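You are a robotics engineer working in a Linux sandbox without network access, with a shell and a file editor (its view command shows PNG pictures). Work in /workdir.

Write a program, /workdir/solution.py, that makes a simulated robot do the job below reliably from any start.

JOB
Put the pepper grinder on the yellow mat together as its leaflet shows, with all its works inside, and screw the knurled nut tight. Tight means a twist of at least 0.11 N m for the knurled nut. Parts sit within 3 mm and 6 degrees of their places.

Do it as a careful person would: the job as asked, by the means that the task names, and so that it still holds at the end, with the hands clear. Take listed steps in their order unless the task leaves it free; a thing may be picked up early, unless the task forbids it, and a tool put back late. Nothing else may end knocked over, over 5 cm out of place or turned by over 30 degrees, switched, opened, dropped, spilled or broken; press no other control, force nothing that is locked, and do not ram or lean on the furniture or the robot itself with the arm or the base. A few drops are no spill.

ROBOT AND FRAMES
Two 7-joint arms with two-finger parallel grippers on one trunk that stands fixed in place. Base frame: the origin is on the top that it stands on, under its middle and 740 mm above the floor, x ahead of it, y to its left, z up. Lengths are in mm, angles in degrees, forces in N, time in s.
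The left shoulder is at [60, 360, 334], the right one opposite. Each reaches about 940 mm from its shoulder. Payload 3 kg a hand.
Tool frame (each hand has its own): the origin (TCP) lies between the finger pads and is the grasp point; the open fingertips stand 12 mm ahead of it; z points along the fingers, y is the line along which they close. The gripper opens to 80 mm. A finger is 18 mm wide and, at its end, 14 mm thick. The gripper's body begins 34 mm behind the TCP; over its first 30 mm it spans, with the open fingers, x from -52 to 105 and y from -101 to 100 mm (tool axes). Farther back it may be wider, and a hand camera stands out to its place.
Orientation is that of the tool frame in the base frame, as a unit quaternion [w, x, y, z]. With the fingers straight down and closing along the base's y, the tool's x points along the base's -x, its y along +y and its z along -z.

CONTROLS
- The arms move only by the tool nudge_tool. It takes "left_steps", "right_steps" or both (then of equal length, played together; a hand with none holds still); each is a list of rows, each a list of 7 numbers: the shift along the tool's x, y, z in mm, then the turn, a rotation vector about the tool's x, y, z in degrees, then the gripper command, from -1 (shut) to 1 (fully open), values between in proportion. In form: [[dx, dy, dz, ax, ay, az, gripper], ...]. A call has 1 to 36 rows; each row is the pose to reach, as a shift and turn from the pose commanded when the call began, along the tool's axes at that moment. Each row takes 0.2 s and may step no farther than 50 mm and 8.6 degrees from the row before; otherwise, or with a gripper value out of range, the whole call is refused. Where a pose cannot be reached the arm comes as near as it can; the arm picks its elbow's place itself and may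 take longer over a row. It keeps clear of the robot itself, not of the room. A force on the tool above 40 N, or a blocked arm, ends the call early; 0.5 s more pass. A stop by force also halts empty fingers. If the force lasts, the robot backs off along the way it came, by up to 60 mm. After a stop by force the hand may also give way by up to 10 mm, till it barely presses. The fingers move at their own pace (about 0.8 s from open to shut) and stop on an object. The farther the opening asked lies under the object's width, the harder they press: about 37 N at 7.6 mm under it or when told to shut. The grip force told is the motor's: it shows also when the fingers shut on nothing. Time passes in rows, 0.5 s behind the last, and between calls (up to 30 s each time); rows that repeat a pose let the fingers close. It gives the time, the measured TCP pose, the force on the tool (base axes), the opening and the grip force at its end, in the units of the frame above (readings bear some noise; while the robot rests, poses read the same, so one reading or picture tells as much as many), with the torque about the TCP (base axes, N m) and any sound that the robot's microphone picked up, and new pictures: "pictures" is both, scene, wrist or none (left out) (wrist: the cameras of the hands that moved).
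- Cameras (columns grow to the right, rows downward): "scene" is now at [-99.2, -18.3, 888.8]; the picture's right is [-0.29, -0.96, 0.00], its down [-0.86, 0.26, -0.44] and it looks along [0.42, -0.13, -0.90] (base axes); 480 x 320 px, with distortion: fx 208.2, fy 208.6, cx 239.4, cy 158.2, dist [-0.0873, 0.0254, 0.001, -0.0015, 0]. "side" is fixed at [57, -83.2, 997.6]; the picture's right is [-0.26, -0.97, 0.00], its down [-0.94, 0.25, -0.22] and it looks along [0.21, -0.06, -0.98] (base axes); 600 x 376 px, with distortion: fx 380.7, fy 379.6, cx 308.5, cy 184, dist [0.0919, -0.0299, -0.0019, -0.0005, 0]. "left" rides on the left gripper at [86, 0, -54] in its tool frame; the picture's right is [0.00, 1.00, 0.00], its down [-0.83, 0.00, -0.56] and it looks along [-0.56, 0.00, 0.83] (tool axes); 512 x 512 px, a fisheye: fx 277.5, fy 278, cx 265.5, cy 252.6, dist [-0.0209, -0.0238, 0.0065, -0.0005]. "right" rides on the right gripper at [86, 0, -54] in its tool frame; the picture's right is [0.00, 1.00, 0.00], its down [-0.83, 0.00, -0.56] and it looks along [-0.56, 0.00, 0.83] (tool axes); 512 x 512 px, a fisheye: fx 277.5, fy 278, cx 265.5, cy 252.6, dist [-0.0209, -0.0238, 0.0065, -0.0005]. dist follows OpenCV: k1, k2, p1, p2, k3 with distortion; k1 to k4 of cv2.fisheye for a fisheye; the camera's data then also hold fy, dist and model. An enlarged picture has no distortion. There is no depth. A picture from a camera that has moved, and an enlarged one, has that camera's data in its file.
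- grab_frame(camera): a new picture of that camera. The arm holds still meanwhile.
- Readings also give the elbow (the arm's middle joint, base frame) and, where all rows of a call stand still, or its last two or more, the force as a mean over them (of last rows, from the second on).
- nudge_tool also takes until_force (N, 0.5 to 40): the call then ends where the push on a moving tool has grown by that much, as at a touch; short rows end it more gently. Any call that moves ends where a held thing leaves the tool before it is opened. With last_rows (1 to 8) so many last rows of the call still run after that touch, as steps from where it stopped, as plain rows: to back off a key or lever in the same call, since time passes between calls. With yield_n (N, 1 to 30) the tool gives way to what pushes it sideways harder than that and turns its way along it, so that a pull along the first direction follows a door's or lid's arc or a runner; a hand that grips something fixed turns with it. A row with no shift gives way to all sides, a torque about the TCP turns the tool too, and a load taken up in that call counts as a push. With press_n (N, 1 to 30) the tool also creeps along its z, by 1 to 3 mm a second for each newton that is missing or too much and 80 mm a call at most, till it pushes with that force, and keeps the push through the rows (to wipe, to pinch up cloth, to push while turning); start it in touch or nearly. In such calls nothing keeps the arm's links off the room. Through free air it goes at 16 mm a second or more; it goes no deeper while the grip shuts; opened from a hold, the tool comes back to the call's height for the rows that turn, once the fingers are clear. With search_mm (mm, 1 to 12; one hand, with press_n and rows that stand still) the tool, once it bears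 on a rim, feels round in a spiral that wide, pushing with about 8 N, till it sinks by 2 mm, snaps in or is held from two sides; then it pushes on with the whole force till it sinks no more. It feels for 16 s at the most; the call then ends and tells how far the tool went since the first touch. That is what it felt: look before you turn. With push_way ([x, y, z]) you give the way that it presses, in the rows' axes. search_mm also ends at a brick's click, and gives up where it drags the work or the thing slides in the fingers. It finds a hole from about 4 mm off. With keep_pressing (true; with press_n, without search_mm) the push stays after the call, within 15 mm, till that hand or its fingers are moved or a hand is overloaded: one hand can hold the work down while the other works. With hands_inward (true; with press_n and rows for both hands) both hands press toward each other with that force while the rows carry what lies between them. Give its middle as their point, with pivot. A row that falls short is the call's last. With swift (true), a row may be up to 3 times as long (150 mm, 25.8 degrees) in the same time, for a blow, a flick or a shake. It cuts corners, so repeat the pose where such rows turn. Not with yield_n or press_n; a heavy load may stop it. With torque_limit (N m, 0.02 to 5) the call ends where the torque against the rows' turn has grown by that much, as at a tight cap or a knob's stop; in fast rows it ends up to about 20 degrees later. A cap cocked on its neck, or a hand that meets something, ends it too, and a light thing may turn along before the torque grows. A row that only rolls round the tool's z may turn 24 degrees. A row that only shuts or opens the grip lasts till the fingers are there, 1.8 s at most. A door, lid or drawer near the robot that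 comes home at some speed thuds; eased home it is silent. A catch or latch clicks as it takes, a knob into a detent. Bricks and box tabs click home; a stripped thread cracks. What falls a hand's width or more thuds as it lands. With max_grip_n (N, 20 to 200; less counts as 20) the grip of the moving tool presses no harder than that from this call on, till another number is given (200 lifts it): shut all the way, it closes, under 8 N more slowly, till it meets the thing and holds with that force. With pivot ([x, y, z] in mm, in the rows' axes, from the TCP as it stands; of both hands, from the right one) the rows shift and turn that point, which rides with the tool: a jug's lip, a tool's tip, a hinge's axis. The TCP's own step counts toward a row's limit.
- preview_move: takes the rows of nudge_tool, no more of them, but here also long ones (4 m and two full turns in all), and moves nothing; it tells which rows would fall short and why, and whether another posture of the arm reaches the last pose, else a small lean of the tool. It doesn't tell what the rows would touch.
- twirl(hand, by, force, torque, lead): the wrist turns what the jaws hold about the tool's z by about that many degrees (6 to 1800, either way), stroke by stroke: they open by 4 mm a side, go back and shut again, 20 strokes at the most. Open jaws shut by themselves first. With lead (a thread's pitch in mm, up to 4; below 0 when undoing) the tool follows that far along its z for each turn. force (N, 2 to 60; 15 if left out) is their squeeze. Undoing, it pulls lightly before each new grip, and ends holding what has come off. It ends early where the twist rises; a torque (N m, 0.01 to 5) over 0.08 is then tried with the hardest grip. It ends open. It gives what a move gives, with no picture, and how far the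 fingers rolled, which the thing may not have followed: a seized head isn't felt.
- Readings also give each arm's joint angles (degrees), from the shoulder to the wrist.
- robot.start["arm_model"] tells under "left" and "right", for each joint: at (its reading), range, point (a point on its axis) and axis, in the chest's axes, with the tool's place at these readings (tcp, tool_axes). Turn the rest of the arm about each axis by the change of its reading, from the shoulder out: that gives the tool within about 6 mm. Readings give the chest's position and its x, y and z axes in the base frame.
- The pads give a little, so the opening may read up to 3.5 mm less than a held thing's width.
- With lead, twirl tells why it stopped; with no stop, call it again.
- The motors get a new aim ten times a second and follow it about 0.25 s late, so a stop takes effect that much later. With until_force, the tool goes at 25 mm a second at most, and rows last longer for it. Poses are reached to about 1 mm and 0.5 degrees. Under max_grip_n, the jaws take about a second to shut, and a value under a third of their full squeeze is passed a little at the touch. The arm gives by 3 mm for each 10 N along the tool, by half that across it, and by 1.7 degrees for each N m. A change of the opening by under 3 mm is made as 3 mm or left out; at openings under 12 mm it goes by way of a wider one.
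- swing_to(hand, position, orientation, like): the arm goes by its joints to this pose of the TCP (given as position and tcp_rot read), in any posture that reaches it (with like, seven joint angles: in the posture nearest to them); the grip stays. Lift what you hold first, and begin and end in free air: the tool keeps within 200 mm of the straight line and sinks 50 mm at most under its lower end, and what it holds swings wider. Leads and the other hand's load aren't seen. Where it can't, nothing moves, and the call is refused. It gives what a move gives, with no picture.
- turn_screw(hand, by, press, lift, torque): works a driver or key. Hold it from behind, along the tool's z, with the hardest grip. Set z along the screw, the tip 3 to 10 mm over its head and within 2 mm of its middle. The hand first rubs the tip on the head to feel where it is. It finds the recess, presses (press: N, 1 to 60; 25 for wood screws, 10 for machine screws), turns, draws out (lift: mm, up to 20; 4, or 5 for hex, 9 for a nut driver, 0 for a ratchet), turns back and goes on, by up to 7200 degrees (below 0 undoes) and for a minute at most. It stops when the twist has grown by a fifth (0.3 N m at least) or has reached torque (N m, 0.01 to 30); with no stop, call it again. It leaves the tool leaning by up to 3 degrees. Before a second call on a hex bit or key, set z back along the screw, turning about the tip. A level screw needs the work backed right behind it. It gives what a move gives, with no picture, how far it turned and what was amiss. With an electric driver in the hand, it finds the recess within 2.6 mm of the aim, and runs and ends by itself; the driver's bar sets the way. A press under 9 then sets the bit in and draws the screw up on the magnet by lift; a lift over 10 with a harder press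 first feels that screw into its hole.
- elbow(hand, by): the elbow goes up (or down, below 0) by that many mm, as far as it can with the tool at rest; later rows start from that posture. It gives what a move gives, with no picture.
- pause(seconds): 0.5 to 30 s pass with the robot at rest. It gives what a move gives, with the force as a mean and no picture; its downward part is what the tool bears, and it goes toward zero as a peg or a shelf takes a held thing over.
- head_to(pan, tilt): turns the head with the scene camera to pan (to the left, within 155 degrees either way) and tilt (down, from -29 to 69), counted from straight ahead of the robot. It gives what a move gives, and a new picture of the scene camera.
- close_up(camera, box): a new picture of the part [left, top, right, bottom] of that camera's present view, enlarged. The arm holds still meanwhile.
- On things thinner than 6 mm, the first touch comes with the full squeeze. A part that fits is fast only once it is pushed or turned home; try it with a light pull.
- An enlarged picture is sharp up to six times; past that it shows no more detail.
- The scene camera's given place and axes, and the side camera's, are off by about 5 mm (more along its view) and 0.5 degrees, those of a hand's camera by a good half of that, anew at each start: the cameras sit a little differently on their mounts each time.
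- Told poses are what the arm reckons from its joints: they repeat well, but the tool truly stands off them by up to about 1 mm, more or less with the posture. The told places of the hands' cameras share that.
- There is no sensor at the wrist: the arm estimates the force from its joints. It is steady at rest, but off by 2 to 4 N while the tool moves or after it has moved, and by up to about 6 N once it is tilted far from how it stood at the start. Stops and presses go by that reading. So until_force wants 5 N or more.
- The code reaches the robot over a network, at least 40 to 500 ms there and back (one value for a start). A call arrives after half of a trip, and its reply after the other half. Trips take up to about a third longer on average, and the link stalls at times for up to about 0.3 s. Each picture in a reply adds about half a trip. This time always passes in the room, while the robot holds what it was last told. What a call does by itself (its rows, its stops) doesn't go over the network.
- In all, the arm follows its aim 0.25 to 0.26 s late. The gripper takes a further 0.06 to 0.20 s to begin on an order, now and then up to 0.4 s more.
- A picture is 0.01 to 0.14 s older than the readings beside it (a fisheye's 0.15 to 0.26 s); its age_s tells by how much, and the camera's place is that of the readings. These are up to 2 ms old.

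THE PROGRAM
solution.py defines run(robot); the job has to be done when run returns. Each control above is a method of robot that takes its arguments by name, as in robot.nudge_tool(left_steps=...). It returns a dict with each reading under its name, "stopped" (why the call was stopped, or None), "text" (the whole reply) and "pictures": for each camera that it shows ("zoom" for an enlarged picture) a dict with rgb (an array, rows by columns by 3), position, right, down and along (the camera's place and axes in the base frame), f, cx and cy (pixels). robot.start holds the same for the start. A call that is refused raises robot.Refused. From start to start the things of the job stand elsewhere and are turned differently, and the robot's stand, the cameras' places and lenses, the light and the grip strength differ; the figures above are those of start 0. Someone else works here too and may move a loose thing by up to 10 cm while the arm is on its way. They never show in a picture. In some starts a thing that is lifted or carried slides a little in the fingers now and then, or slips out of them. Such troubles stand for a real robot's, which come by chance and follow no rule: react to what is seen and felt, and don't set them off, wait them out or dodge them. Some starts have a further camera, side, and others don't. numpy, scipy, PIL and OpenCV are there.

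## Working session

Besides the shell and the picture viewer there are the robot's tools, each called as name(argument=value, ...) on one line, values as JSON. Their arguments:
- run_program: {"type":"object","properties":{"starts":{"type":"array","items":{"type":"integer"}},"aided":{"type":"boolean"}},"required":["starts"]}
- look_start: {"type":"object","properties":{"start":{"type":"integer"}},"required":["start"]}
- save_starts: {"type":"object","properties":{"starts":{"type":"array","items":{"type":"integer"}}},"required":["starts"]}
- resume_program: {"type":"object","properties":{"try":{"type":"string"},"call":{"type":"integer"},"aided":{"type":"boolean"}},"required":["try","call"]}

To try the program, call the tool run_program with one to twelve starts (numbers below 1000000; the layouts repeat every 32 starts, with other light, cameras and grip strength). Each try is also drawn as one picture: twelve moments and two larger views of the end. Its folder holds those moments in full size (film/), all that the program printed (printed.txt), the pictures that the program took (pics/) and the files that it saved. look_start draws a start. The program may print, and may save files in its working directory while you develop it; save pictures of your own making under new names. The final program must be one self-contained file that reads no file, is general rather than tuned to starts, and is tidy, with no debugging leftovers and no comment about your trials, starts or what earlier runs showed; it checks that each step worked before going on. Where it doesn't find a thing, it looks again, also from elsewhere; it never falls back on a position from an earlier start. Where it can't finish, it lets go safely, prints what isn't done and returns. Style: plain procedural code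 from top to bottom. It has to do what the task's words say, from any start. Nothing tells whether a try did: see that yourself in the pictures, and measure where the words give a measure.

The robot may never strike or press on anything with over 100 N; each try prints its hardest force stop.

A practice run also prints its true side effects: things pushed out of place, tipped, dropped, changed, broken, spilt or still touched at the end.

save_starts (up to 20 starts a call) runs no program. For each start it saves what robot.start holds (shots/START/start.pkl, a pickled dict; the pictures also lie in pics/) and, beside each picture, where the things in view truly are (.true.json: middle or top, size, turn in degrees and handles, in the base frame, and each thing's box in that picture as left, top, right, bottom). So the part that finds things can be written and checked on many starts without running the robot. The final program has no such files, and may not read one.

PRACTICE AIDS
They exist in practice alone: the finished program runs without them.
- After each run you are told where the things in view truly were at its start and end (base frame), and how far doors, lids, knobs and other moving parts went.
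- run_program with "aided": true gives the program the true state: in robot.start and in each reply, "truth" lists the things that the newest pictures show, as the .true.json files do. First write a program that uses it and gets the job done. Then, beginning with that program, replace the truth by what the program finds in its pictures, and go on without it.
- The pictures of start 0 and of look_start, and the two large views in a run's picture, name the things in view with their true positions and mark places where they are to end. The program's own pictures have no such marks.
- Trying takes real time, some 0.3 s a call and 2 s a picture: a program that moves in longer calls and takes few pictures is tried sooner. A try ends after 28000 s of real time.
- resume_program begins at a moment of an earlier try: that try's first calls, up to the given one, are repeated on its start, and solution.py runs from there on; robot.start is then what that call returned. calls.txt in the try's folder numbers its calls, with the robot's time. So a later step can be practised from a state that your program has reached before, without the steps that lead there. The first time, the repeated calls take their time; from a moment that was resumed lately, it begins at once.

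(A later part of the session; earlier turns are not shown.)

```bash
cd /workdir && cat src/45_survey.py src/80_main.py src/85_dbg.txt
```

```text
# ---------------------------------------------------------------- looking round the table

def plan_view(arm, whole, tiles, area):
    """An area of the table as seen straight down from where a camera is, pieced together from its pictures."""
    camera = SimpleNamespace(position=np.array(whole["position"]), axes=np.array([whole["right"], whole["down"], whole["along"]]))
    eye, axes = mounted(camera, arm.mount)
    ground = np.stack(np.meshgrid(*(np.arange(low + 2, high, 4.0) for low, high in area.T), [0.0], indexing="ij"), -1)[:, :, 0]
    spread = lambda pixels: cv2.resize(pixels.astype(np.float32), None, fx=8, fy=8)
    plan = cv2.remap(whole["rgb"], spread(fisheye_pixels(whole, eye, axes, ground)), None, cv2.INTER_LINEAR).astype(np.float32)
    for tile in sorted(tiles, key=lambda tile: tile.f):
        pixels = project(tile, arm.mount, ground)
        inset = np.minimum(pixels, 511 - pixels).min(2)
        piece = cv2.remap(tile.rgb, spread(pixels), None, cv2.INTER_LINEAR)
        if (inset > 0).any():
            exposure = np.median((plan[4::8, 4::8][inset > 0] + 1) / (piece[4::8, 4::8][inset > 0] + 1), axis=0)
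            plan += np.clip(spread(inset) / 12, 0, 1)[..., None] * (piece * exposure - plan)
    cy, cx = (eye[:2] - area[0]) * 2 - 0.5
    return make_view(dict(rgb=plan, f=2 * eye[2], cx=cx, cy=cy, position=eye, right=[0, 1, 0], down=[1, 0, 0], along=-UP))


def halved(picture):
    return cv2.resize(picture, None, fx=0.5, fy=0.5, interpolation=cv2.INTER_AREA)


def align_plans(plans):
    """Shifts two plan views, taken from opposite sides, so that the table itself coincides in them."""
    first, second = (halved(np.log(plan.rgb[..., 0] + 20) - np.log(plan.rgb[..., 2] + 20)) for plan in plans)
    shift = np.array(cv2.minMaxLoc(cv2.matchTemplate(second, first[90:-90, 90:-90], cv2.TM_CCOEFF_NORMED)[74:-74, 74:-74])[3]) - 16
    plans[0].centre, plans[1].centre = plans[0].centre - shift, plans[1].centre + shift


def prepare_plan(job, plan):
    """Adds the mat's colour, and maps (1 mm a pixel) of what is unexplained and of the edges in eight directions."""
    (left, top), (right, bottom) = np.sort(project(plan, np.zeros(6), np.insert(job.mat, 2, 0, axis=1)), axis=0)[1:3].astype(int)
    plan.mat_colour = np.median(plan.rgb[top:bottom:8, left:right:8], axis=(0, 1))
    du, dv = plan.slopes
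    uu, uv, vv = (halved((a * b).sum(2)) for a, b in ((du, du), (du, dv), (dv, dv)))
    across = [np.sqrt(np.abs(uu * c * c + 2 * uv * c * s + vv * s * s)) for c, s, _ in circle(1, 0, 16)[:8].astype(np.float32)]
    clear = [np.clip((across[k] - 1.2 * across[k - 4] - 2) / 6, 0, 1) for k in range(8)]
    plan.edges = np.array([cv2.dilate(layer, np.ones((3, 3))) for layer in clear])
    plan.unexplained = np.ones(uu.shape, np.uint8)


def find_leaflet(job, plans):
    """Notes the leaflet's foot, the first long straight edge behind the mat, as x by y."""
    middle, along = job.mat[:, 1].mean(), np.arange(-160, 161, 4.0)
    x, slope = np.meshgrid(job.mat[:, 0].max() + np.arange(14, 80), np.arange(-0.12, 0.121, 0.005))
    lines = np.stack(np.broadcast_arrays(x[..., None] + slope[..., None] * along, middle + along, 0.0), -1)
    pixels = [np.clip(project(plan, np.zeros(6), lines) / 2, 0, np.array(plan.unexplained.shape[::-1]) - 1).astype(int) for plan in plans]
    score = np.mean([plan.edges[4][at[..., 1], at[..., 0]].mean(2) for plan, at in zip(plans, pixels)], axis=0)
    clear = score > max(0.6, 0.85 * score.max())
    if clear.any():
        first = clear & (x < x[clear].min() + 4)
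        job.leaflet = [slope[first].mean(), x[first].mean() - slope[first].mean() * middle - 3]


def outlines(plan, name, pose):
    """Convex polygons that cover a part in a plan view."""
    profiles = [SHAPES[name]["profile"]]
    if name == "spindle":
        profiles = [[(FOOT_RADIUS, 0), (FOOT_RADIUS, FOOT_HEIGHT)], [(4, 0), (4, TIP)]]
    to_pixels = lambda points: project(plan, np.zeros(6), points @ turn_of(pose[3:]).T + pose[:3])
    return [silhouette(profile, to_pixels)[2] for profile in profiles]


def explain(plans, name, pose):
    """Takes a part that has been found out of the search for the others."""
    for plan in plans:
        for outline in outlines(plan, name, pose):
            cv2.fillConvexPoly(plan.unexplained, np.round(outline / 2).astype(np.int32), 0)
            cv2.polylines(plan.unexplained, [np.round(outline / 2).astype(np.int32)], True, 0, 4)
        plan.edges *= plan.unexplained


def resting_pose(name, place, tilt, yaw, height):
    """The pose of a part that rests at a tilt, with its top toward yaw and its middle over place."""
    pose = pose_of(np.zeros(3), spin(yaw) @ turn_of([0, tilt, 0]))
    middle = turn_of(pose[3:])[:2, 2] * size_of(name)[1] / 2
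    profile = np.array(SHAPES[name]["profile"] + [(FOOT_RADIUS, 0)] * (name == "spindle"))
    pose[:3] = *(place[:2] - middle), MAT + height + (profile @ [np.sin(np.radians(tilt)), -np.cos(np.radians(tilt))]).max()
    return pose


def edge_scores(plans, name, pose, steps):
    """The share of a part's unhidden edges that the plan views show, for the pose shifted by all these steps in x and y."""
    shown, unhidden, count = 0, 0, 0
    for plan in plans:
        points, normals = (column[::2] for column in edges(name, pose, plan, np.zeros(6), False))
        points = points @ turn_of(pose[3:]).T + pose[:3]
        gain = plan.position[2] / (plan.position[2] - points[:, 2])
        pixels = (project(plan, np.zeros(6), points)[..., None] / 2 + gain[:, None, None] * steps + 0.25).astype(int)
        rows, columns = (np.clip(pixels[:, 1 - k], 0, plan.unexplained.shape[k] - 1) for k in (0, 1))
        direction = np.round(heading(normals.T) / 22.5).astype(int) % 8
        shown = shown + plan.edges[direction[:, None, None], rows[:, :, None], columns[:, None]].sum(0)
        unhidden = unhidden + plan.unexplained[rows[:, :, None], columns[:, None]].sum(0)
        count += len(points)
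    return shown / (0.8 * unhidden + 0.2 * count + 1e-6)


def sightings(plans, name, tilts, cells, height=0):
    """The likeliest poses of a part at these tilts and this height over the table, within 50 mm of some places."""
    steps, found = np.arange(-50, 51, 2.0), []
    for tilt in tilts:
        turn = 180 if len(SHAPES[name]["rests"]) == 2 and name != "spindle" else 360
        for yaw in np.arange(0, turn, min(15, 450 / size_of(name)[1]) if tilt % 180 else 360):
            for cell in cells:
                scores = edge_scores(plans, name, resting_pose(name, cell, tilt, yaw, height), steps)
                best = np.unravel_index(scores.argmax(), scores.shape)
                found.append((scores[best], cell + steps[list(best)], tilt, yaw))
    chosen = []
    for score, place, tilt, yaw in sorted(found, key=lambda sighting: -sighting[0]):
        alike = [other for other in chosen if np.linalg.norm(other[0] - place) < 25]
        if len(chosen) < 8 and len(alike) < 4 and all(other[1] != tilt or abs((other[2] - yaw + 180) % 360 - 180) > 40 for other in alike):
            chosen.append((place, tilt, yaw))
    return [resting_pose(name, *sighting, height) for sighting in chosen]


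def colour_misfit(plans, name, pose):
    """How far the colour within a part's outline is from what it should be; 0 within the usual spread."""
    ratios = []
    for plan in plans:
        inside = cv2.fillConvexPoly(np.zeros_like(plan.unexplained), np.round(outlines(plan, name, pose)[0] / 2).astype(np.int32), 1)
        ratios.append((plan.rgb[::2, ::2][cv2.erode(inside, np.ones((3, 3))) & plan.unexplained > 0] + 10) / (plan.mat_colour + 10))
    red, green, blue = np.log(np.median(np.vstack(ratios + [np.ones(3)]), axis=0))
    off = np.abs(np.array([green, red - green, blue - green]) - SHAPES[name]["colour"])
    return np.maximum(off / [0.35, 0.12, 0.4] - 1, 0).sum()


def weigh(plans, name, pose):
    """Fits a sighting to the plan views, and gives it a merit that is near 1 where edges and colour bear it out."""
    seen = fit(name, plans, pose, [2, 2, 0.1, 0.01, 0.01, 5], np.zeros(6), keyed=False, slack=1.0)
    shown = edge_scores(plans, name, seen.pose, np.zeros(1))[0, 0]
    seen.name, seen.merit = name, (2 * shown + seen.found.mean() + seen.found.max()) / 4 - 0.2 * colour_misfit(plans, name, seen.pose)
    return seen


def middle_of(name, pose):
    return pose[:3] + turn_of(pose[3:])[:, 2] * size_of(name)[1] / 2


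def best_rest(plans, seen):
    """Compares a sighting with the part's other ways to rest in that place. The more edges one accounts for, the better."""
    rivals = sightings(plans, seen.name, SHAPES[seen.name]["rests"], [middle_of(seen.name, seen.pose)[:2]])
    edge_count = lambda pose: np.mean([len(edges(seen.name, pose, plan, np.zeros(6), False)[0]) for plan in plans])
    return max([seen] + [weigh(plans, seen.name, pose) for pose in rivals], key=lambda seen: seen.merit + edge_count(seen.pose) / 700)


def is_possible(job, seen):
    """A part can't be where another is, nor on the leaflet, whose drawings look much like it."""
    middle = middle_of(seen.name, seen.pose)
    apart = all(np.linalg.norm((middle_of(name, pose) - middle)[:2]) > 12 for name, pose in job.places.items())
    return apart and gap_to_leaflet(job, middle) > -8


def find_loose_parts(job, plans, cells):
    """Notes the loose parts that the plan views show: first those that stand clear, then toppled and half hidden ones."""
    loose = [name for name in SHAPES if name not in job.done or len(job.done) == 1]
    for thorough, least in ((False, 0.72), (False, 0.66), (True, 0.58)):
        sighted = []
        for name in (name for name in loose if name not in job.places):
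            tilts = [tilt for tilt in SHAPES[name]["rests"] if thorough or tilt % 180 == 0]
            sighted += [weigh(plans, name, pose) for pose in sightings(plans, name, tilts, cells)]
        for seen in sorted((seen for seen in sighted if seen.merit > least), key=lambda seen: -seen.merit):
            if seen.name not in job.places and is_possible(job, seen) and weigh(plans, seen.name, seen.pose).merit > least:
                job.places[seen.name] = best_rest(plans, seen).pose
                print('DBG found', seen.name, thorough, job.places[seen.name], round(seen.merit, 2))
                explain(plans, seen.name, job.places[seen.name])


def find_grinder(job, plans, cells):
    """Notes where the spindle stands with the parts that are on it, going by the topmost large one."""
    name = [name for name in job.done if name in ("spindle", "body", "head")][-1]
    sighted = [weigh(plans, name, pose) for pose in sightings(plans, name, [0], cells, SEAT.get(name, 0))]
    seen = max(sighted, key=lambda seen: seen.merit)
    print('DBG grinder', name, seen.pose, round(seen.merit, 2))
    if seen.merit > 0.5:
        move_grinder(job, np.array([*seen.pose[:2], MAT, 0, 0, job.spindle_yaw]))
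        for name in job.done:
            explain(plans, name, job.places[name])


def plan_from(job, arm, yaw):
    """A plan view of the mat and what is around it, from high above, looking along yaw."""
    middle = np.append(job.mat.mean(0).round(), 0)
    if not go_above(job, arm, yaw):
        raise Retry("the hand can't get above the mat")
    whole = job.robot.grab_frame(camera=arm.name)["pictures"][arm.name]
    tile = np.column_stack([CORNERS * [90, 110], np.zeros(4)])
    tiles = [close_look(job, arm, middle + [x, y, 0] + tile) for x in (-230, -50, 130) for y in (-220, 0, 220)]
    return plan_view(arm, whole, tiles, middle[:2] + [[-340, -400], [260, 400]])


def look_round(job, arm):
    """Finds anew where the grinder and the loose parts are; while one is missing, it looks again from other sides."""
    cells, found = [job.mat.mean(0) + [x, y] for x in range(-280, 221, 100) for y in range(-300, 301, 100)], {}
    for _ in range(3):
        yaw, job.looks, job.places = (90, 45, 135)[job.looks % 3], job.looks + 1, {}
        plans = [plan_from(job, arm, yaw), plan_from(job, arm, yaw - 180)]
        align_plans(plans)
        for plan in plans:
            prepare_plan(job, plan)
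        find_leaflet(job, plans)
        if len(job.done) > 1:
            find_grinder(job, plans, cells)
        find_loose_parts(job, plans, cells)
        if len(job.done) == 1 and "spindle" in job.places:
            doubt = [1, 1, 0.1, 0.01, 0.01, 5]
            job.places["spindle"] = fit_any_yaw("spindle", plans, job.places["spindle"], doubt, np.zeros(6), slack=1.0).pose
        job.places = found = {**found, **job.places}
        if len(found) == len(SHAPES):
            return
    if "spindle" not in found:
        raise GiveUp("the spindle is nowhere to be seen")


# ---------------------------------------------------------------- the job

def ready_spindle(job, arm):
    """Has the spindle stand where it can be worked on, as long as it can be moved. The bare spindle is measured."""
    bare = len(job.done) == 1
    for _ in range(4):
        spindle = job.places["spindle"]
        handy = "body" in job.done or handiness(job, arm, "spindle", spindle[None])[0] > (0 if bare else -25)
        if handy and tilt_of(spindle) < STANDING:
            return calibrate(job, arm) if bare else move_grinder(job, spindle)
        if take(job, arm, "spindle"):
            set_down(job, arm)
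        else:
            clear_way_to(job, arm, "spindle")
    raise GiveUp("the spindle can't be brought to the mat")


def put_on(job, arm, name):
    """Takes a part from the table and puts it on the spindle. One that isn't on the table has to be there already."""
    if name in job.places:
        carry_to_spindle(job, arm, name)
        (start_nut if name == "nut" else thread)(job, arm)
    elif name == "nut":
        return_to_nut(job, arm)
    elif not is_seated(job, arm, name, 12):
        raise GiveUp(f"the {name} is nowhere to be seen")


def fit_part(job, arm, name):
    """Brings a part to its place in the grinder, and sees that it is there."""
    put_on(job, arm, name)
    if name == "nut":
        return screw_nut(job, arm)
    if name == "bush":
        press_bush(job, arm)
    if not is_seated(job, arm, name):
        raise Retry(f"the {name} is not in its place")


def work_on(job, arm, name):
    """Does the step for one part, anew from a look round whenever something turns out otherwise than expected."""
    for attempt in range(25):
        try:
            if arm.load is not None:
                set_down(job, arm)
            if attempt > 0 or name not in job.places:
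                look_round(job, arm)
            ready_spindle(job, arm)
            fit_part(job, arm, name)
            job.done.append(name)
            return move_grinder(job, job.places["spindle"])
        except Retry as trouble:
            print(f"Looking round again: {trouble}.")
    raise GiveUp(f"the {name} keeps going astray")


def lay_down(job, arm):
    """Lowers the load straight down till it meets something, and lets it go."""
    slide(job, arm, [*arm.aim[:2], 0], step=5, until_force=6)
    let_go(job, arm)


def rise(job, arm):
    leave(job, arm)
    slide(job, arm, [*arm.aim[:2], max(arm.aim[2], 300)], until_force=12)


def stand_clear(job, arm):
    """Puts down what the hand holds, if need be, and lifts the hand well away."""
    for step in (set_down, lay_down, rise):
        try:
            if step is rise or arm.load is not None:
                step(job, arm)
        except (GiveUp, Retry, job.robot.Refused) as trouble:
            print(f"While clearing away: {trouble}.")


def run(robot):
    job, arm = make_job(robot), None
    try:
        find_mat(job)
        arm = choose_arm(job)
        measure_mat(job, arm)
        for name in SEAT:
            work_on(job, arm, name)
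        print("The pepper grinder is put together and its nut is tight.")
    except (GiveUp, robot.Refused) as reason:
        print(f"Not finished: {reason}. Not fitted: {', '.join(name for name in SHAPES if name not in job.done)}.")
    if arm is not None:
        stand_clear(job, arm)

import pickle,time
import builtins
_LOGF=[]
def print(*a):
    if not _LOGF: _LOGF.append(open('log.txt','w'))
    t=' '.join(map(str,a)); _LOGF[0].write(t+'\n'); _LOGF[0].flush()
    if t.startswith(('Looking','Not fin','The pepper','calls','OUT')): builtins.print(f'[{NOW[0]}]',t[:170])
np.set_printoptions(precision=2,suppress=True,linewidth=200)
N={'grinder spindle':'spindle','grinding cone':'cone','grinding ring':'ring','grinder spring':'spring','grinder body':'body','guide bush':'bush','grinder head':'head','knurled nut':'nut'}
DBG=[]; LOG=[]; WASHELD={}; RAW={}; TRUTH={}; NOW=[0,0]
def pack(v): return dict(rgb=np.clip(v.rgb,0,255).astype('u1'),f=v.f,cx=v.centre[0],cy=v.centre[1],position=v.position,right=v.axes[0],down=v.axes[1],along=v.axes[2])
_best_fit=best_fit
def best_fit(name,views,poses,doubt,mount,mount_doubt=0.0,**kw):
    import inspect
    tag=[f.function for f in inspect.stack(0)[1:6] if f.function not in ('look_at','fit_any_yaw','slid_load','swung_load')][0]; pose=poses[0]
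    r=_best_fit(name,views,poses,doubt,mount,mount_doubt,**kw)
    if tag in('examine','<listcomp>'): return r
    if tag=='look_round': print('  survey spindle',r.pose,r.found,'T',TRUTH.get(name)); return r
    print(f'  [{NOW[0]}] fit {len(LOG)}',tag,name,r.pose,'d',r.pose-pose,'found',r.found,'T',TRUTH.get(name))
    LOG.append(dict(tag=tag,name=name,pics=[pack(v) for v in views],guess=np.array(pose,float),doubt=np.array(doubt,float),md=mount_doubt,mount0=mount,pose=r.pose.copy(),mount=r.mount,shifts=r.shifts,found=r.found,call=NOW[0],truth=TRUTH.get(name)))
    return r
_find_loose=find_loose_parts
def find_loose_parts(job,plans,cells):
    t0=time.process_time(); _find_loose(job,plans,cells)
    print(f'  [{NOW[0]}] survey {job.looks} cpu %.0f'%(time.process_time()-t0),'missing',[n for n in SHAPES if n not in job.places],{n:(middle_of(n,p)[:2]-TRUTH[n][:2]).round().tolist()+[round(tilt_of(p)),TRUTH[n][4]] for n,p in job.places.items() if n in TRUTH})
    pickle.dump(dict(plans=[dict(pack(p),rgb=cv2.imencode('.jpg',pack(p)['rgb'],[1,96])[1]) for p in plans],places=dict(job.places),done=list(job.done),mat=job.mat,truth=dict(TRUTH)),open(f'survey{job.looks}.pkl','wb'))
_enter=enter
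def enter(job,arm,ways):
    ok=_enter(job,arm,ways); w=arm.way
    if not ok: print(f'  [{NOW[0]}] enter: none of',len(ways))
    else: print(f'  [{NOW[0]}] enter #{[x is w for x in ways].index(True)} of {len(ways)} lean %.0f'%np.degrees(np.arcsin(w.rots[-1][2,0])*-1),'arc' if np.abs(w.rots[0]-w.rots[-1]).max()>0.01 else '','cost %.1f gap %.0f'%(w.cost,w.gap),w.path[-1],arm.joints.round())
    return ok
_make_job=make_job; JOB=[]
def make_job(robot):
    JOB.append(_make_job(robot)); return JOB[0]
_run=run
def run(robot):
    instrument(robot)
    try: _run(robot)
    finally: pickle.dump(LOG,open('log.pkl','wb')); print('calls',NOW[0],'cpu',time.process_time())
def instrument(robot):
    def note(r):
        for t in r.get('truth',[]) or []:
            if t['name'] in N:
                n=N[t['name']]; new=np.array([*t['centre'],t['yaw'],t['tilt']])
                if n in TRUTH and JOB:
                    old=TRUTH[n]; held=any(a.load is not None and a.load.name==n for a in JOB[0].arms.values())
                    if not held and (np.linalg.norm(new[:2]-old[:2])>4 or abs(new[4]-old[4])>3) and not WASHELD.get(n): print(f'  [{NOW[0]}] !! truth moved',n,old,'->',new)
                    WASHELD[n]=held
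                TRUTH[n]=new; RAW[n]=t
    note(robot.start)
    for m in ('nudge_tool','twirl','swing_to','preview_move','close_up','grab_frame','pause','head_to','elbow'):
        def wrap(f,m):
            def g(**kw):
                try: r=f(**kw)
                except robot.Refused as e: print(f'  [{NOW[0]}] REFUSED',m,e); raise
                NOW[0]+=1
                note(r)
                ex=[l[:230] for l in r['text'].split('\n') if l and 'stops so far' not in l and not l.startswith(('left_','right_','chest','head pan','time_s','right joints','left joints'))]
                if m=='preview_move': ex=[e[:150] for e in ex] if 'fall short' in r['text'] else []
                if m in('close_up','grab_frame'): ex=[]
                if ex: print(f'  [{NOW[0]}] >>',m,ex)
                return r
            return g
        setattr(robot,m,wrap(getattr(robot,m),m))
```

```bash
cd /workdir && cat src/50_hand.py src/54_room.py
```

```text
# ---------------------------------------------------------------- taking and setting down

def look_at(job, arm, name, pose, doubt):
    """Fits a part to one new picture of it."""
    return fit_any_yaw(name, [close_look(job, arm, surface(name, pose))], pose, doubt, arm.mount, arm.mount_doubt)


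def load_pose(arm, rot=None):
    rot = arm.rot if rot is None else rot
    return pose_of(arm.position + rot @ arm.load.foot, rot @ arm.load.rot)


def load_points(arm):
    return surface(arm.load.name, pose_of(arm.load.foot, arm.load.rot))


def loaded_boxes(arm):
    return np.vstack([hand_boxes(arm.load.opening), [[load_points(arm).min(0), load_points(arm).max(0)]]])


def note_load(arm, pose):
    arm.load.foot, arm.load.rot = (pose[:3] - arm.position) @ arm.rot, arm.rot.T @ turn_of(pose[3:])


def slid_load(job, arm):
    """Fits the load to a new picture; where that fits poorly, it may have slid down between the pads."""
    name, pose, lean = arm.load.name, load_pose(arm), 2 if arm.load.tilt < STANDING else 5
    views, doubts = [close_look(job, arm, surface(name, pose))], ([1.5, 1.5, 2, lean, lean, 4], arm.mount, arm.mount_doubt)
    fits = [fit_any_yaw(name, views, pose, *doubts)]
    if fits[0].found[0] < PLAIN:
        slides = np.arange(5, size_of(name)[1] - FINGERTIPS[name], 4)
        fits += [fit_any_yaw(name, views, pose - [0, 0, by, 0, 0, 0], *doubts) for by in slides]
    return best_of(fits, 0.12)


def swung_load(job, arm):
    """Fits a long load that is held level to a new picture; it may have swung down between the pads."""
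    name, pose = arm.load.name, load_pose(arm)
    swings = [Rot.from_rotvec(arm.rot[:, 1] * angle, degrees=True).as_matrix() for angle in sorted(range(-90, 91, 6), key=abs)]
    poses = [pose_of(arm.position + swing @ (pose[:3] - arm.position), swing @ turn_of(pose[3:])) for swing in swings]
    poses = [other for other in poses if tilt_of(other) < tilt_of(pose) + 7]
    view = close_look(job, arm, np.vstack([surface(name, other) for other in poses]))
    return best_fit(name, [view], poses, [4, 4, 4, 3, 3, 3], arm.mount, arm.mount_doubt)


def check_load(job, arm):
    """Sees how the part sits in the hand now."""
    may_swing = arm.load.tilt > STANDING and size_of(arm.load.name)[1] > 50
    note_load(arm, (swung_load if may_swing else slid_load)(job, arm).pose)


def upright(arm):
    """The tool's orientation that is nearest to its present one and has the load upright."""
    pose = load_pose(arm)
    return turn_of([pose[3], pose[4], 0]).T @ arm.rot


def hand_depth(rot, boxes):
    """How far boxes in the tool frame reach down below the TCP."""
    return -(box_corners(boxes) @ rot[2]).min()


def make_grip(rot, along, width, cost, lift=0):
    """A grip at a point along a part's axis, or by lift off it; up is the most upright direction that the pads have."""
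    return SimpleNamespace(rot=rot, along=along, width=width, cost=cost, lift=lift, up=unit(UP - rot[2, 1] * rot[:, 1]))


def grip_place(pose, grip):
    """Where the TCP goes for a grip, and how far the pads then reach down past the point that they are to grip."""
    point = pose[:3] + turn_of(pose[3:])[:, 2] * grip.along + grip.lift * grip.up
    short = max(0, hand_depth(grip.rot, hand_boxes(grip.width + JAW_ROOM)) + 2 - point[2]) / grip.up[2]
    return point + short * grip.up, np.abs(grip.up @ grip.rot) @ [9, 0, 12] - short


def will_thread(name, lean):
    """Whether a part in a grip at this lean can be put on the spindle. The nut has to be turned by the wrist alone."""
    return lean < 6 and (name != "nut" or lean > -6)


def standing_grips(name, pose):
    choices = []
    for lean, yaw in product(LEANS, pose[5] + np.arange(0, 360, 90 if name == "spindle" else 15)):
        rot, cost = tool_axes(yaw, lean), abs(lean) / 12 + (0 if will_thread(name, lean) else 6)
        choices.append(make_grip(rot, FINGERTIPS[name] + hand_depth(rot, hand_boxes(0)[:4]), WIDTH[name], cost))
    return choices


def toppled_grips(name, pose):
    """The best of these lean far toward the part's top, which leaves room for turning it up; the worst only serve to move it."""
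    axis, along = turn_of(pose[3:])[:, 2], FINGERTIPS[name] + 6
    leans = [(180, lean, ((45 - lean) / 14) ** 2) for lean in (45, 40, 35, 28, 20, 10, -10, -25, -40)]
    leans += [(0, lean, ((65 + lean) / 14) ** 2) for lean in (-65, -60, -55, -48, -38, -25, -12, 0, 15, 30)]
    if tilt_of(pose) > UPSIDE_DOWN:
        along, yaws = min(along, size_of(name)[1] - along), range(0, 360, 20)
        return [make_grip(tool_axes(yaw, lean), along, WIDTH[name], cost) for yaw in yaws for _, lean, cost in leans if cost < 25]
    choices = []
    for (half_turn, lean, cost), roll in product(leans, (0, -12, 12, -24, 24)):
        rot = Rot.from_rotvec(roll * axis, degrees=True).as_matrix() @ tool_axes(heading(axis) + half_turn, lean)
        choices.append(make_grip(rot, along, WIDTH[name], min(cost, 22) + abs(roll) / 4))
        if name == "spindle" and cost > 5:
            choices.append(make_grip(rot, 47, WIDTH[name], 21 + abs(roll) / 4))
    for quarter_turn, lean in product((90, -90), LEANS if name in END_FACES else ()):
        rot = spin(heading(axis)) @ turn_of([0, tilt_of(pose) - 90, 0]) @ tool_axes(quarter_turn, lean)
        length, lift = END_FACES[name]
        choices.append(make_grip(rot, length / 2, length, 25 + abs(lean) / 20, lift))
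    return choices


def grips(job, arm, name, without=(), worst=np.inf):
    """Ways down to a part on the table, the best first."""
    pose, by_width, others = job.places[name], {}, obstacles(job, [name, *without])
    for grip in (standing_grips if tilt_of(pose) < STANDING else toppled_grips)(name, pose):
        place, hold = grip_place(pose, grip)
        boxes = hand_boxes(grip.width + JAW_ROOM)
        if grip.cost < worst and hold > 3.5 and gap_to_points(place, grip.rot, boxes, surface(name, pose)) > 1:
            way = way_down(arm, np.linspace(place + HOVER * grip.up, place, 4), grip.rot, FREE_AIR + place[2], grip.cost)
            way.grip = grip
            by_width.setdefault(grip.width, []).append(way)
    return best_first(way for width, ways in by_width.items() for way in rank(job, arm, ways, hand_boxes(width + JAW_ROOM), others))


def examine(job, arm, name, view):
    """Makes sure, with pictures from more sides, in which of its ways a part rests."""
    pose, points = job.places[name], surface(name, job.places[name])
    views = [view] + views_round(job, arm, points, 0, points[:, 2].max() + np.array([50, 90, 140]))
    rests = [(tilt, yaw) for tilt in SHAPES[name]["rests"] for yaw in range(0, 360, 20 if tilt % 180 else 360)]
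    poses = [pose] + [resting_pose(name, middle_of(name, pose), tilt, yaw, 0) for tilt, yaw in rests]
    seen = best_of([fit_any_yaw(name, views, guess, [3, 3, 0.5, 0.01, 0.01, 10], arm.mount, arm.mount_doubt) for guess in poses], 0.07)
    print('DBG examined', name, seen.pose, seen.found, TRUTH.get(name))
    if seen.found.mean() < IN_SIGHT:
        raise Retry(f"the {name} is not where it was")
    job.places[name] = seen.pose


def take(job, arm, name, examined=False):
    """Grips a part on the table and lifts it into free air. Tells whether there was a way to it."""
    arm.jaws, pose = WIDTH[name] + JAW_ROOM, job.places[name]
    if not enter(job, arm, grips(job, arm, name)):
        return False
    view = close_look(job, arm, surface(name, pose))
    seen = fit_any_yaw(name, [view], pose, [3, 3, 0.5, 0.01, 0.01, 5], arm.mount, arm.mount_doubt)
    if seen.found[0] < PLAIN and not examined:
        examine(job, arm, name, view)
        return take(job, arm, name, True)
    if seen.found[0] < IN_SIGHT:
        raise Retry(f"the {name} is not where it was")
    job.places[name], grip = seen.pose, arm.way.grip
    place, arm.jaws = grip_place(seen.pose, grip)[0], grip.width + JAW_ROOM
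    slide(job, arm, place + 0.8 * HOVER * grip.up)
    if not slide(job, arm, place, step=5, until_force=8):
        raise Retry(f"the fingers met something on the way to the {name}")
    set_jaws(job, arm, 0, max_grip_n=GRIP)
    if abs(arm.opening - grip.width + 1) > 4 or arm.opening < 1:
        set_jaws(job, arm, grip.width + JAW_ROOM)
        raise Retry(f"the fingers didn't shut on the {name}")
    pose = job.places.pop(name)
    pose[:3] += arm.rot[:, 1] * np.dot(arm.position - place, arm.rot[:, 1])
    arm.load = SimpleNamespace(name=name, width=arm.opening, opening=grip.width + JAW_ROOM, tilt=tilt_of(pose))
    note_load(arm, pose)
    leave(job, arm)
    check_load(job, arm)
    return True


def inside_mat(job, place):
    return cv2.pointPolygonTest(job.mat, tuple(map(float, place[:2])), True)


def handiness(job, arm, name, spots):
    """How good places on the table are for a part: over 0 well on the mat, in easy reach and clear of the leaflet."""
    inside = np.array([inside_mat(job, spot) for spot in spots])
    reach = np.linalg.norm(spots[:, :2] - arm.shoulder[:2], axis=1)
    return np.min([inside - 28, reach - (345 if name in ("spindle", "nut") else 300), 660 - reach, gap_to_leaflet(job, spots) - 50], axis=0)


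def openness(job, arm, name, spots):
    """The room about places on the table, and how good they are for a part, all in all."""
    points = obstacles(job, [name])[::3]
    room = (np.linalg.norm(spots[:, None, :2] - points[:, :2], axis=2) + 25 * (points[:, 2] < 40)).min(1)
    return room, np.minimum(room, 130) + 1.5 * np.minimum(handiness(job, arm, name, spots), 50)


def free_spots(job, arm, name):
    """Roomy places on the mat, the best first."""
    low, high = job.mat.min(0), job.mat.max(0)
    spots = np.array([[x, y, MAT] for x in np.arange(low[0], high[0], 15) for y in np.arange(low[1], high[1], 15)])
    spots = spots[handiness(job, arm, name, spots) > 8]
    (room, merit), chosen = openness(job, arm, name, spots), []
    for k in np.argsort(-merit):
        if room[k] > 32 + size_of(name)[0] and all(np.linalg.norm(spots[k] - spot) > 35 for spot in chosen):
            chosen.append(spots[k])
    return chosen


def putting_turns(arm):
    """Orientations of the tool in which to let the load go, each with a cost.

    A toppled part is turned so far that it drops on its foot; failing that, on to its side; failing that, not at all.
    """
    if arm.load.tilt < STANDING:
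        return [(upright(arm), 0.0)]
    name, turns = arm.load.name, []
    foot = FOOT_RADIUS if name == "spindle" else SHAPES[name]["profile"][0][0]
    tipping, on_side = np.degrees(np.arctan2(2 * foot, size_of(name)[1])), SHAPES[name]["rests"][1]
    for lean in range(-69, 64, 3):
        rot = tool_axes(0, lean)
        tilt = tilt_of(load_pose(arm, rot))
        if tilt < 0.7 * tipping:
            turns.append((rot, 8 * tilt / tipping))
        elif on_side - 20 < tilt < on_side + 8 < arm.load.tilt - 10:
            turns.append((rot, 12 + abs(tilt - on_side) / 6))
        elif abs(tilt - arm.load.tilt) < 2 or (abs(arm.load.rot[1, 2]) > 0.9 and lean % 24 == 0):
            turns.append((rot, 28.0))
    return turns


def resting_place(arm, spot, rot):
    """The TCP's place for having the load down on a spot, and how much higher the hand has to stay for its own sake."""
    points = load_points(arm) @ rot.T
    place = spot - [*points.mean(0)[:2], points[:, 2].min()]
    return place, max(0, hand_depth(rot, hand_boxes(0)) + 1.5 - place[2])


def next_grip_cost(job, arm, name, pose, worst):
    """How awkward a part will be to take once it is in this pose; 40 if there is no grip better than worst."""
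    later = SimpleNamespace(**{**vars(job), "places": {**job.places, name: pose}})
    return min([way.cost for way in grips(later, arm, name, worst=worst)] + [40])


def ways_to_spot(job, arm, spot, cost):
    """Ways down to a spot with the load; their cost includes that of the grip that comes next."""
    name, ways, outlook = arm.load.name, [], {}
    for unturned, turn_cost in putting_turns(arm):
        for rot in (spin(turn) @ unturned for turn in range(0, 360, 20)):
            place, drop = resting_place(arm, spot, rot)
            stops = np.linspace(place + (drop + HOVER) * UP, place + drop * UP, 4)
            ways.append(way_down(arm, stops, rot, FREE_AIR + stops[-1, 2], cost + turn_cost + drop / 2.5))
    ways = rank(job, arm, ways, loaded_boxes(arm), obstacles(job))[:50]
    for way in ways:
        pose = load_pose(arm, way.rots[-1])
        tilt = min(SHAPES[name]["rests"], key=lambda rest: abs(rest - tilt_of(pose)))
        yaw = 10 * round(heading(turn_of(pose[3:])[:, 2]) / 10) if tilt % 180 else 0
        if (tilt, yaw) not in outlook:
            final = name == "spindle" and tilt == 0
            outlook[tilt, yaw] = 0 if final else next_grip_cost(job, arm, name, resting_pose(name, spot, tilt, yaw, 0), 9)
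        way.spot, way.cost = spot, way.cost + outlook[tilt, yaw]
    return ways


def set_down(job, arm, blocked_way=None):
    """Puts the part in the hand on a free spot of the mat, and out of a way that it blocked.

    A load that touches down too high on two spots hangs lower than it seems.
    """
    name, spots, was_standing = arm.load.name, free_spots(job, arm, arm.load.name), arm.load.tilt < STANDING
    spots.sort(key=lambda spot: blocked_way is not None and is_in_way(job, blocked_way, name, np.append(spot, [0, 0, 0]), 12))
    touched_before = False
    for first in range(0, min(12, len(spots)), 3):
        ways = best_first(way for k, spot in enumerate(spots[first:first + 3]) for way in ways_to_spot(job, arm, spot, 1.5 * k))
        if not enter(job, arm, ways):
            continue
        check_load(job, arm)
        rot = upright(arm) if was_standing else arm.rot
        place, drop = resting_place(arm, arm.way.spot, rot)
        if slide(job, arm, place + (drop + 8) * UP, rot, step=10, until_force=8):
            lowest = max(place[2] - 2, hand_depth(rot, hand_boxes(0)) + 1)
            slide(job, arm, [*place[:2], lowest], step=2, until_force=6)
        if touched_before or arm.position[2] < place[2] + drop + 12:
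            job.places[name] = load_pose(arm) * [1, 1, 0, 0, 0, 1] + [0, 0, MAT, 0, 0, 0]
            let_go(job, arm)
            leave(job, arm)
            if not was_standing:
                raise Retry(f"the toppled {name} has been turned")
            return
        touched_before = True
    raise GiveUp(f"there is no room to set the {name} down")


def let_go(job, arm):
    opening, arm.load = arm.load.opening, None
    set_jaws(job, arm, opening)


# ---------------------------------------------------------------- making room

def pushes(job, arm, name, without=()):
    """Ways that push a low or lying part toward open ground with the shut fingers, the best first."""
    pose, boxes, others, ways = job.places[name], hand_boxes(0), obstacles(job, [name, *without]), []
    points, middle = surface(name, pose), pose[:3] + turn_of(pose[3:])[:, 2] * min(size_of(name)[1] / 2, 43)
    heights = [0.5 * middle[2], 1.65 * middle[2]] if tilt_of(pose) > STANDING and name != "spindle" else [0.5 * middle[2]]
    for toward in range(0, 360, 20) if points[:, 2].max() < 60 else ():
        ahead = spin(toward)[:, 0]
        gain = np.diff(openness(job, arm, name, np.array([middle, middle + PUSH * ahead]))[1])[0]
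        swept = (points[::2] + np.linspace(PUSH / 3, PUSH, 3)[:, None, None] * ahead).reshape(-1, 1, 3)
        stays_on = inside_mat(job, middle + PUSH * ahead) > min(30, inside_mat(job, middle))
        if not stays_on or np.linalg.norm(swept - others, axis=2).min() < 7 or gap_to_leaflet(job, swept).min() < -4:
            continue
        outlook = next_grip_cost(job, arm, name, pose + np.append(0.8 * PUSH * ahead, [0, 0, 0]), np.inf)
        for turn, lean, height in product((0, 90, 180, 270), (0, -20, 20, -38, -52), heights):
            rot = tool_axes(toward + turn, lean)
            behind = [*middle[:2], height + hand_depth(rot, boxes[:4])] - np.arange(10, 130, 3)[:, None] * ahead
            place = next(place for place in behind if gap_to_points(place, rot, boxes[:4], points) > 5)
            if gap_to_points(place + 8 * ahead, rot, boxes[4:], points) > 2:
                stops = [place + HOVER * UP, place + HOVER / 2 * UP, *np.linspace(place, place + (PUSH + 8) * ahead, 3)]
                cost = abs(lean) / 20 + height / middle[2] - gain / 8 + outlook / 2
                ways.append(way_down(arm, stops, rot, FREE_AIR + place[2], cost))
                ways[-1].frees = outlook < 40
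    return rank(job, arm, ways, boxes, others)


def push_aside(job, arm, name, ways):
    """Pushes a part along the best of these ways, if one is in reach."""
    arm.jaws = 0
    if enter(job, arm, ways):
        if slide(job, arm, arm.way.path[LEAD + 2], step=5, until_force=8):
            slide(job, arm, arm.way.path[-1], step=3, until_force=10)
            slide(job, arm, arm.aim + 6 * unit(arm.way.path[-2] - arm.way.path[-1]))
        raise Retry(f"the {name} had to be pushed aside")


def drag_grinder(job, arm, way):
    """Slides the grinder over the mat and out of a way that it blocks, if there is room for that."""
    begin, others = job.places["spindle"][:3], obstacles(job, job.done)[:, :2]
    spots = np.array([begin + far * spin(toward)[:, 0] for toward in range(0, 360, 15) for far in (30, 50, 70, 100, 130)])
    room = np.linalg.norm(np.linspace(begin, spots, 12)[2:, :, None, :2] - others, axis=3).min(2)
    blocks = [any(is_in_way(job, way, name, np.append(spot + SEAT.get(name, 0) * UP, [0, 0, 0]), 10) for name in job.done) for spot in spots]
    merit = np.minimum(room[-1], 120) - np.linalg.norm(spots - begin, axis=1) / 5
    free = (room.min(0) > FOOT_RADIUS + 3) & (handiness(job, arm, "spindle", spots) > 0) & ~np.array(blocks)
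    if free.any():
        over_grinder(job, arm, GRINDER_GRIP)
        look_at_spindle(job, arm, arm.way.path[LEAD:LEAD + 2])
        if slide(job, arm, job.places["spindle"][:3] + GRINDER_GRIP * UP, step=4, until_force=8):
            set_jaws(job, arm, 0, max_grip_n=GRIP)
            slide(job, arm, spots[free][merit[free].argmax()] + GRINDER_GRIP * UP, step=4, until_force=12)
            set_jaws(job, arm, 80)
        raise Retry("the grinder had to make way")


def unblock(job, arm, name, plan):
    """Of the ways to a part that a plan finds with nothing about, takes the least blocked one and moves something out of it."""
    others, grinder = [other for other in job.places if other != name], job.done if len(job.done) > 1 else []
    ways, stuck = plan(job, arm, name, others), set()
    for way in ways:
        blockers = [other for other in others if is_in_way(job, way, other, job.places[other], 3.5)]
        way.blockers = sorted({"grinder" if other in grinder else other for other in blockers})
        way.cost += 10 * len(way.blockers)
    for way, blocker in [(way, blocker) for way in best_first(ways)[:20] for blocker in way.blockers]:
        if blocker == "grinder":
            drag_grinder(job, arm, way)
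        elif blocker not in stuck and take(job, arm, blocker):
            set_down(job, arm, way)
            raise Retry(f"the {blocker} had to make way")
        elif blocker not in stuck:
            push_aside(job, arm, blocker, [push for push in pushes(job, arm, blocker) if push.frees])
            stuck.add(blocker)


def clear_way_to(job, arm, name):
    """Does something about a part that can't be gripped. Whatever is done, the step is begun anew."""
    ways = pushes(job, arm, name)
    push_aside(job, arm, name, [way for way in ways if way.frees])
    unblock(job, arm, name, grips)
    push_aside(job, arm, name, ways)
    unblock(job, arm, name, pushes)
    raise GiveUp(f"the {name} is out of reach")
```

```bash
cd /workdir && cat src/55_thread.py src/60_nut.py; cat src/94_head.txt; cat ed.py
```

```text
# ---------------------------------------------------------------- putting the parts on the spindle

def spindle_tip(job):
    pose = job.places["spindle"]
    return pose[:3] + turn_of(pose[3:])[:, 2] * TIP


def seated_pose(job, name):
    spindle = job.places["spindle"]
    return np.array([*spindle[:2], spindle[2] + SEAT[name], 0, 0, spindle[5]])


def move_grinder(job, pose):
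    """Notes a new place of the spindle, and of all that is on it."""
    job.places["spindle"], job.spindle_yaw = pose, pose[5]
    job.places.update({name: seated_pose(job, name) for name in job.done[1:]})


def look_at_spindle(job, arm, stops):
    """Measures the spindle's tip anew, from these places of the hand."""
    spindle, views = job.places["spindle"] * [1, 1, 0, 0, 0, 1] + [0, 0, MAT, 0, 0, 0], []
    for stop in stops:
        slide(job, arm, stop, until_force=12)
        views.append(close_look(job, arm, column(9, 112, 136) + spindle[:3]))
    seen = fit_any_yaw("spindle", views, spindle, [1.5, 1.5, 0.7, 0.1, 0.1, 3], arm.mount)
    if seen.found.min() < 0.3:
        raise Retry("the spindle is not where it was")
    move_grinder(job, seen.pose)


def over_grinder(job, arm, lowest):
    """Brings the empty hand upright over the grinder, on a way that leads down to this height."""
    spindle, ways = job.places["spindle"], []
    for yaw in spindle[5] + np.arange(0, 360, 90):
        rot = tool_axes(yaw)
        stops = [spindle[:3] + 165 * UP + 20 * rot[:, 0], spindle[:3] + 165 * UP, spindle[:3] + lowest * UP]
        ways.append(way_down(arm, stops, rot, FREE_AIR + 15))
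    arm.jaws = 80
    if not enter(job, arm, rank(job, arm, ways, hand_boxes(80), obstacles(job, list(SHAPES)))):
        raise GiveUp("the grinder is out of reach")


def is_seated(job, arm, name, slack=3.0):
    """Looks whether a part sits in its place on the spindle."""
    over_grinder(job, arm, 160)
    look_at_spindle(job, arm, arm.way.path[LEAD:LEAD + 1])
    pose = seated_pose(job, name)
    seen = look_at(job, arm, name, pose, [0.5, 0.5, 3, 1.5, 1.5, 3])
    return seen.found[0] > IN_SIGHT and abs(seen.pose[2] - pose[2]) < slack


def press_bush(job, arm):
    """Presses the guide bush home with the fingertips on either side of the shaft; twisting it centres the body."""
    home = SEAT["bush"] + size_of("bush")[1] + 12
    over_grinder(job, arm, home)
    look_at_spindle(job, arm, arm.way.path[LEAD:LEAD + 2])
    home = job.places["spindle"][:3] + home * UP
    set_jaws(job, arm, 14)
    slide(job, arm, home + 12 * UP, step=4, until_force=10)
    slide(job, arm, home + 2 * UP, step=1.5)
    for force in (7, 10, 20, 26, 32):
        slide(job, arm, [*home[:2], arm.position[2] - force / STIFFNESS - 1], step=1.5)
        print('DBG press', force, arm.position[2] - home[2], arm.force)
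        if arm.position[2] > home[2] + 0.9:
            for by in (35, -70, 35):
                wind(job, arm, arm.aim, by)
        elif max(force, arm.force[2]) > 17:
            return slide(job, arm, home + 8 * UP, step=3)
    raise GiveUp("the guide bush doesn't go home")


def ways_on(job, arm):
    """Ways that carry the load past two places for a look at the spindle, over it, and down as far as the hand can go."""
    name, spindle, tip, level = arm.load.name, job.places["spindle"], spindle_tip(job), upright(arm)
    if not will_thread(name, -np.degrees(np.arcsin(level[2, 0]))):
        return []
    keyed = "square" in SHAPES[name]
    turns = spindle[5] - load_pose(arm, level)[5] + np.arange(0, 360, 90) if keyed else np.arange(0, 360, 20)
    lowest = spindle[:3] + max(SEAT[name], LOWEST.get(name, 0)) * UP
    shaft = column(3, 100, TIP) + spindle[:3]
    while gap_to_points(lowest - level @ arm.load.foot, level, np.array(HAND_BOXES, float), shaft) < 2.5:
        lowest = lowest + UP
    ways = []
    for rot in (spin(turn) @ level for turn in turns):
        over, camera = tip + 15 * UP - rot @ arm.load.foot, rot @ CAMERA_PLACE * [1, 1, 0]
        aside = over - camera * max(1 - 20 / np.linalg.norm(camera), (size_of(name)[0] + 18) / np.linalg.norm(camera))
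        stops = [aside - 18 * rot[:, 1], aside + 18 * rot[:, 1], *np.linspace(over, lowest - rot @ arm.load.foot, 4)]
        off_mat = max(0, 40 - inside_mat(job, aside))
        ways.append(way_down(arm, stops, rot, FREE_AIR + over[2] - TIP - 15, off_mat / 15))
        ways[-1].depth = tip[2] - lowest[2]
    ways = rank(job, arm, ways, loaded_boxes(arm), obstacles(job, job.done))
    return [way for way in ways if name != "nut" or room_to_wind(arm, way.posture) > 200]


def line_up(job, arm):
    """Brings the load over the spindle's tip, both newly measured. Returns the TCP's place for the load on the tip."""
    look_at_spindle(job, arm, arm.way.path[LEAD:LEAD + 2])
    check_load(job, arm)
    rot = upright(arm)
    if "square" in SHAPES[arm.load.name]:
        rot = spin((job.places["spindle"][5] - load_pose(arm)[5] + 45) % 90 - 45) @ rot
    slide(job, arm, spindle_tip(job) + 12 * UP - rot @ arm.load.foot, rot, until_force=8)
    return spindle_tip(job) - rot @ arm.load.foot


def thread(job, arm):
    """Threads the load on the spindle, lowers it as far as the hand can go, and lets it slide home."""
    for dx, dy, twist in PROBES:
        aim = line_up(job, arm) + [dx, dy, 0]
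        slide(job, arm, aim + 4 * UP, spin(twist) @ arm.rot, until_force=8)
        slide(job, arm, aim - arm.way.depth * UP, step=2.5, until_force=7)
        print('DBG insert', (dx, dy, twist), 'depth', aim[2] - arm.position[2], 'of', arm.way.depth, arm.force)
        if aim[2] - arm.position[2] > arm.way.depth - 2.5:
            return let_go(job, arm)
        slide(job, arm, [*arm.aim[:2], aim[2] + 15], step=5)
    raise GiveUp(f"the {arm.load.name} doesn't go on")


def carry_to_spindle(job, arm, name):
    """Takes a part in a grip that will do at the spindle, and goes to the first stop of a way there."""
    for _ in range(5):
        if not take(job, arm, name):
            clear_way_to(job, arm, name)
        elif arm.load.tilt < STANDING and enter(job, arm, ways_on(job, arm)):
            return
        else:
            set_down(job, arm)
    raise GiveUp(f"the {name} can't be brought to the spindle")


# ---------------------------------------------------------------- screwing the nut down

def room_to_wind(arm, joints):
    """How far the wrist can still roll clockwise in a posture."""
    low, high = arm.model["range"][6]
    return (high - joints[6] if arm.model["axis"][6] @ arm.model["tool_axes"][2] > 0 else joints[6] - low) - 14


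def start_nut(job, arm):
    """Sets the nut in the hand on the spindle's tip and gives it its first turn."""
    aim = line_up(job, arm)
    slide(job, arm, aim + 3 * UP, until_force=8)
    slide(job, arm, aim - 6 * UP, step=1.5, until_force=6)
    print('DBG nut depth', aim[2] - arm.position[2], arm.force)
    slide(job, arm, arm.aim - 1.5 * UP, step=1)
    by = min(room_to_wind(arm, arm.joints), STROKE)
    wind(job, arm, arm.aim + arm.rot @ arm.load.foot, by, by / 360 * PITCH)
    slide(job, arm, [*arm.aim[:2], arm.position[2]])
    job.places["nut"] = load_pose(arm)
    let_go(job, arm)


def nut_grip(job):
    """Where the TCP goes to grip the nut on the spindle, with the fingertips well clear of the head."""
    nut = job.places["nut"]
    return np.array([*nut[:2], max(nut[2], MAT + SEAT["nut"]) + 17])


def look_at_nut(job, arm):
    """Rolls the open hand back for a new stroke and sees how far above its seat the nut is."""
    slide(job, arm, nut_grip(job), tool_axes(heading(-arm.rot[:, 0])))
    if room_to_wind(arm, arm.joints) < STROKE - 5:
        wind(job, arm, arm.aim, room_to_wind(arm, arm.joints) - STROKE)
    seen = look_at(job, arm, "nut", job.places["nut"] * [1, 1, 1, 0, 0, 0], [1.2, 1.2, 1, 0.1, 0.1, 1])
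    if seen.found[0] < 0.4:
        view = close_look(job, arm, column(20, 0, 18) + job.places["nut"][:3])
        guesses = [(job.places["nut"] + [x, y, 0, 0, 0, 0]) * [1, 1, 1, 0, 0, 0] for x, y in product((0, -5, 5), repeat=2)]
        seen = best_fit("nut", [view], guesses, [2, 2, 0.7, 0.1, 0.1, 1], arm.mount)
    if seen.found[0] < 0.3:
        raise Retry("the nut is not on the spindle")
    job.places["spindle"][:2] = seen.pose[:2]
    move_grinder(job, job.places["spindle"])
    job.places["nut"] = seen.pose
    return seen.pose[2] - MAT - SEAT["nut"]


def twists_felt(job, arm):
    """Winds a stroke in short steps, for as long as the fingertips stay off the head; returns the twist at each."""
    twists = []
    for _ in range(STROKE // 20):
        wind(job, arm, arm.aim, 20, step=5)
        if arm.position[2] < MAT + SEAT["nut"] + 13.5:
            break
        lag = Rot.from_matrix(arm.measured_rot @ arm.rot.T).as_rotvec(degrees=True)[2]
        twists.append((2 * arm.torque[2] + lag / 1.7) / 3)
        DBG.append((arm.torque[2], lag / 1.7, arm.force[2], arm.position[2]))
    print('DBG twist %.3f' % np.mean(twists[1:] or [0]), len(twists), 'tq,lag,F,z', np.mean(DBG[1:] or [0], 0), np.std(DBG[1:] or [0], 0), arm.position[2], 'spindle', TRUTH.get('spindle')); DBG.clear()
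    return twists[1:]


def grip_nut(job, arm, sink):
    """Grips the nut and bears down on it, so that the mat keeps the grinder from turning along."""
    slide(job, arm, nut_grip(job))
    set_jaws(job, arm, 0, max_grip_n=200)
    if abs(arm.opening - WIDTH["nut"]) > 3.5:
        set_jaws(job, arm, WIDTH["nut"] + JAW_ROOM)
        raise Retry("the fingers didn't shut on the nut")
    slide(job, arm, arm.aim - sink * UP, step=2)


def release_nut(job, arm):
    slide(job, arm, [*arm.aim[:2], arm.position[2] + 0.5], step=3)
    set_jaws(job, arm, WIDTH["nut"] + JAW_ROOM)


def return_to_nut(job, arm):
    """Brings the open hand back to a nut that is already on the spindle."""
    over_grinder(job, arm, SEAT["nut"] + 17)
    seen = look_at(job, arm, "nut", seated_pose(job, "nut") + [0, 0, 3, 0, 0, 0], [2, 2, 3, 0.1, 0.1, 1])
    if seen.found[0] < 0.3:
        raise GiveUp("the knurled nut is nowhere to be seen")
    job.places["nut"], arm.jaws = seen.pose, WIDTH["nut"] + JAW_ROOM
    slide(job, arm, nut_grip(job) + 20 * UP, until_force=8)


def screw_nut(job, arm):
    """Runs the nut down stroke by stroke, then tightens it against the grinder's grip on the mat."""
    for stroke in range(12):
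        if look_at_nut(job, arm) < 0.6 and stroke > 6:
            break
        grip_nut(job, arm, 2.5)
        wind(job, arm, arm.aim, STROKE, STROKE / 360 * PITCH)
        release_nut(job, arm)
    idle, strokes, sink = np.mean(twists_felt(job, arm)), [], 9.5
    for _ in range(9):
        look_at_nut(job, arm)
        grip_nut(job, arm, sink)
        twists = twists_felt(job, arm)
        release_nut(job, arm)
        if len(twists) < 8:
            sink -= 1
            continue
        strokes.append(np.mean(twists) - idle)
        if len(strokes) >= 3 and np.mean(strokes[-2:]) > TIGHT and look_at_nut(job, arm) < 2:
            return
        sink += 0.5 * (strokes[-1] < TIGHT + 0.03)
    raise GiveUp("the knurled nut doesn't get tight")


_mj=make_job
def make_job(robot):
    global START,DONE,MOUNT,LAST
    ys={t['name']:t['centre'] for t in robot.start.get('truth',[])}; print('OUT',robot.start['time_s'])
    START,DONE,MOUNT,LAST=min(CASES,key=lambda c:abs(c[0]-robot.start['time_s']))[1:]
    robot.start['pictures']=pickle.load(open(f'/workdir/shots/{START%32}/start.pkl','rb'))['pictures']
    return _mj(robot)
def _run(robot):
    job=make_job(robot); find_mat(job); arm=job.arms['right']; job.done=DONE; arm.mount=np.array(MOUNT,float); job.spindle_yaw=0
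    if arm.mount.any(): arm.mount_doubt=np.zeros(6)
    try:
        slide(job,arm,[*arm.aim[:2],max(arm.aim[2],230)]); measure_mat(job,arm)
        for name in SEAT:
            if name not in job.done: work_on(job,arm,name)
            if name==LAST: break
        print("OUT resumed part done, up to",LAST)
    except (GiveUp,robot.Refused) as reason: print(f"Not finished: {reason}.")
    stand_clear(job,arm)
def sub(f,a,b,cnt=1):
    f='/workdir/src/'+f; s=open(f).read(); assert a in s,(f,a); open(f,'w').write(s.replace(a,b,cnt))
def between(f,a,b,new):
    f='/workdir/src/'+f; s=open(f).read(); i=s.index(a); j=s.index(b,i+1) if b else len(s); open(f,'w').write(s[:i]+new+s[j:])
```

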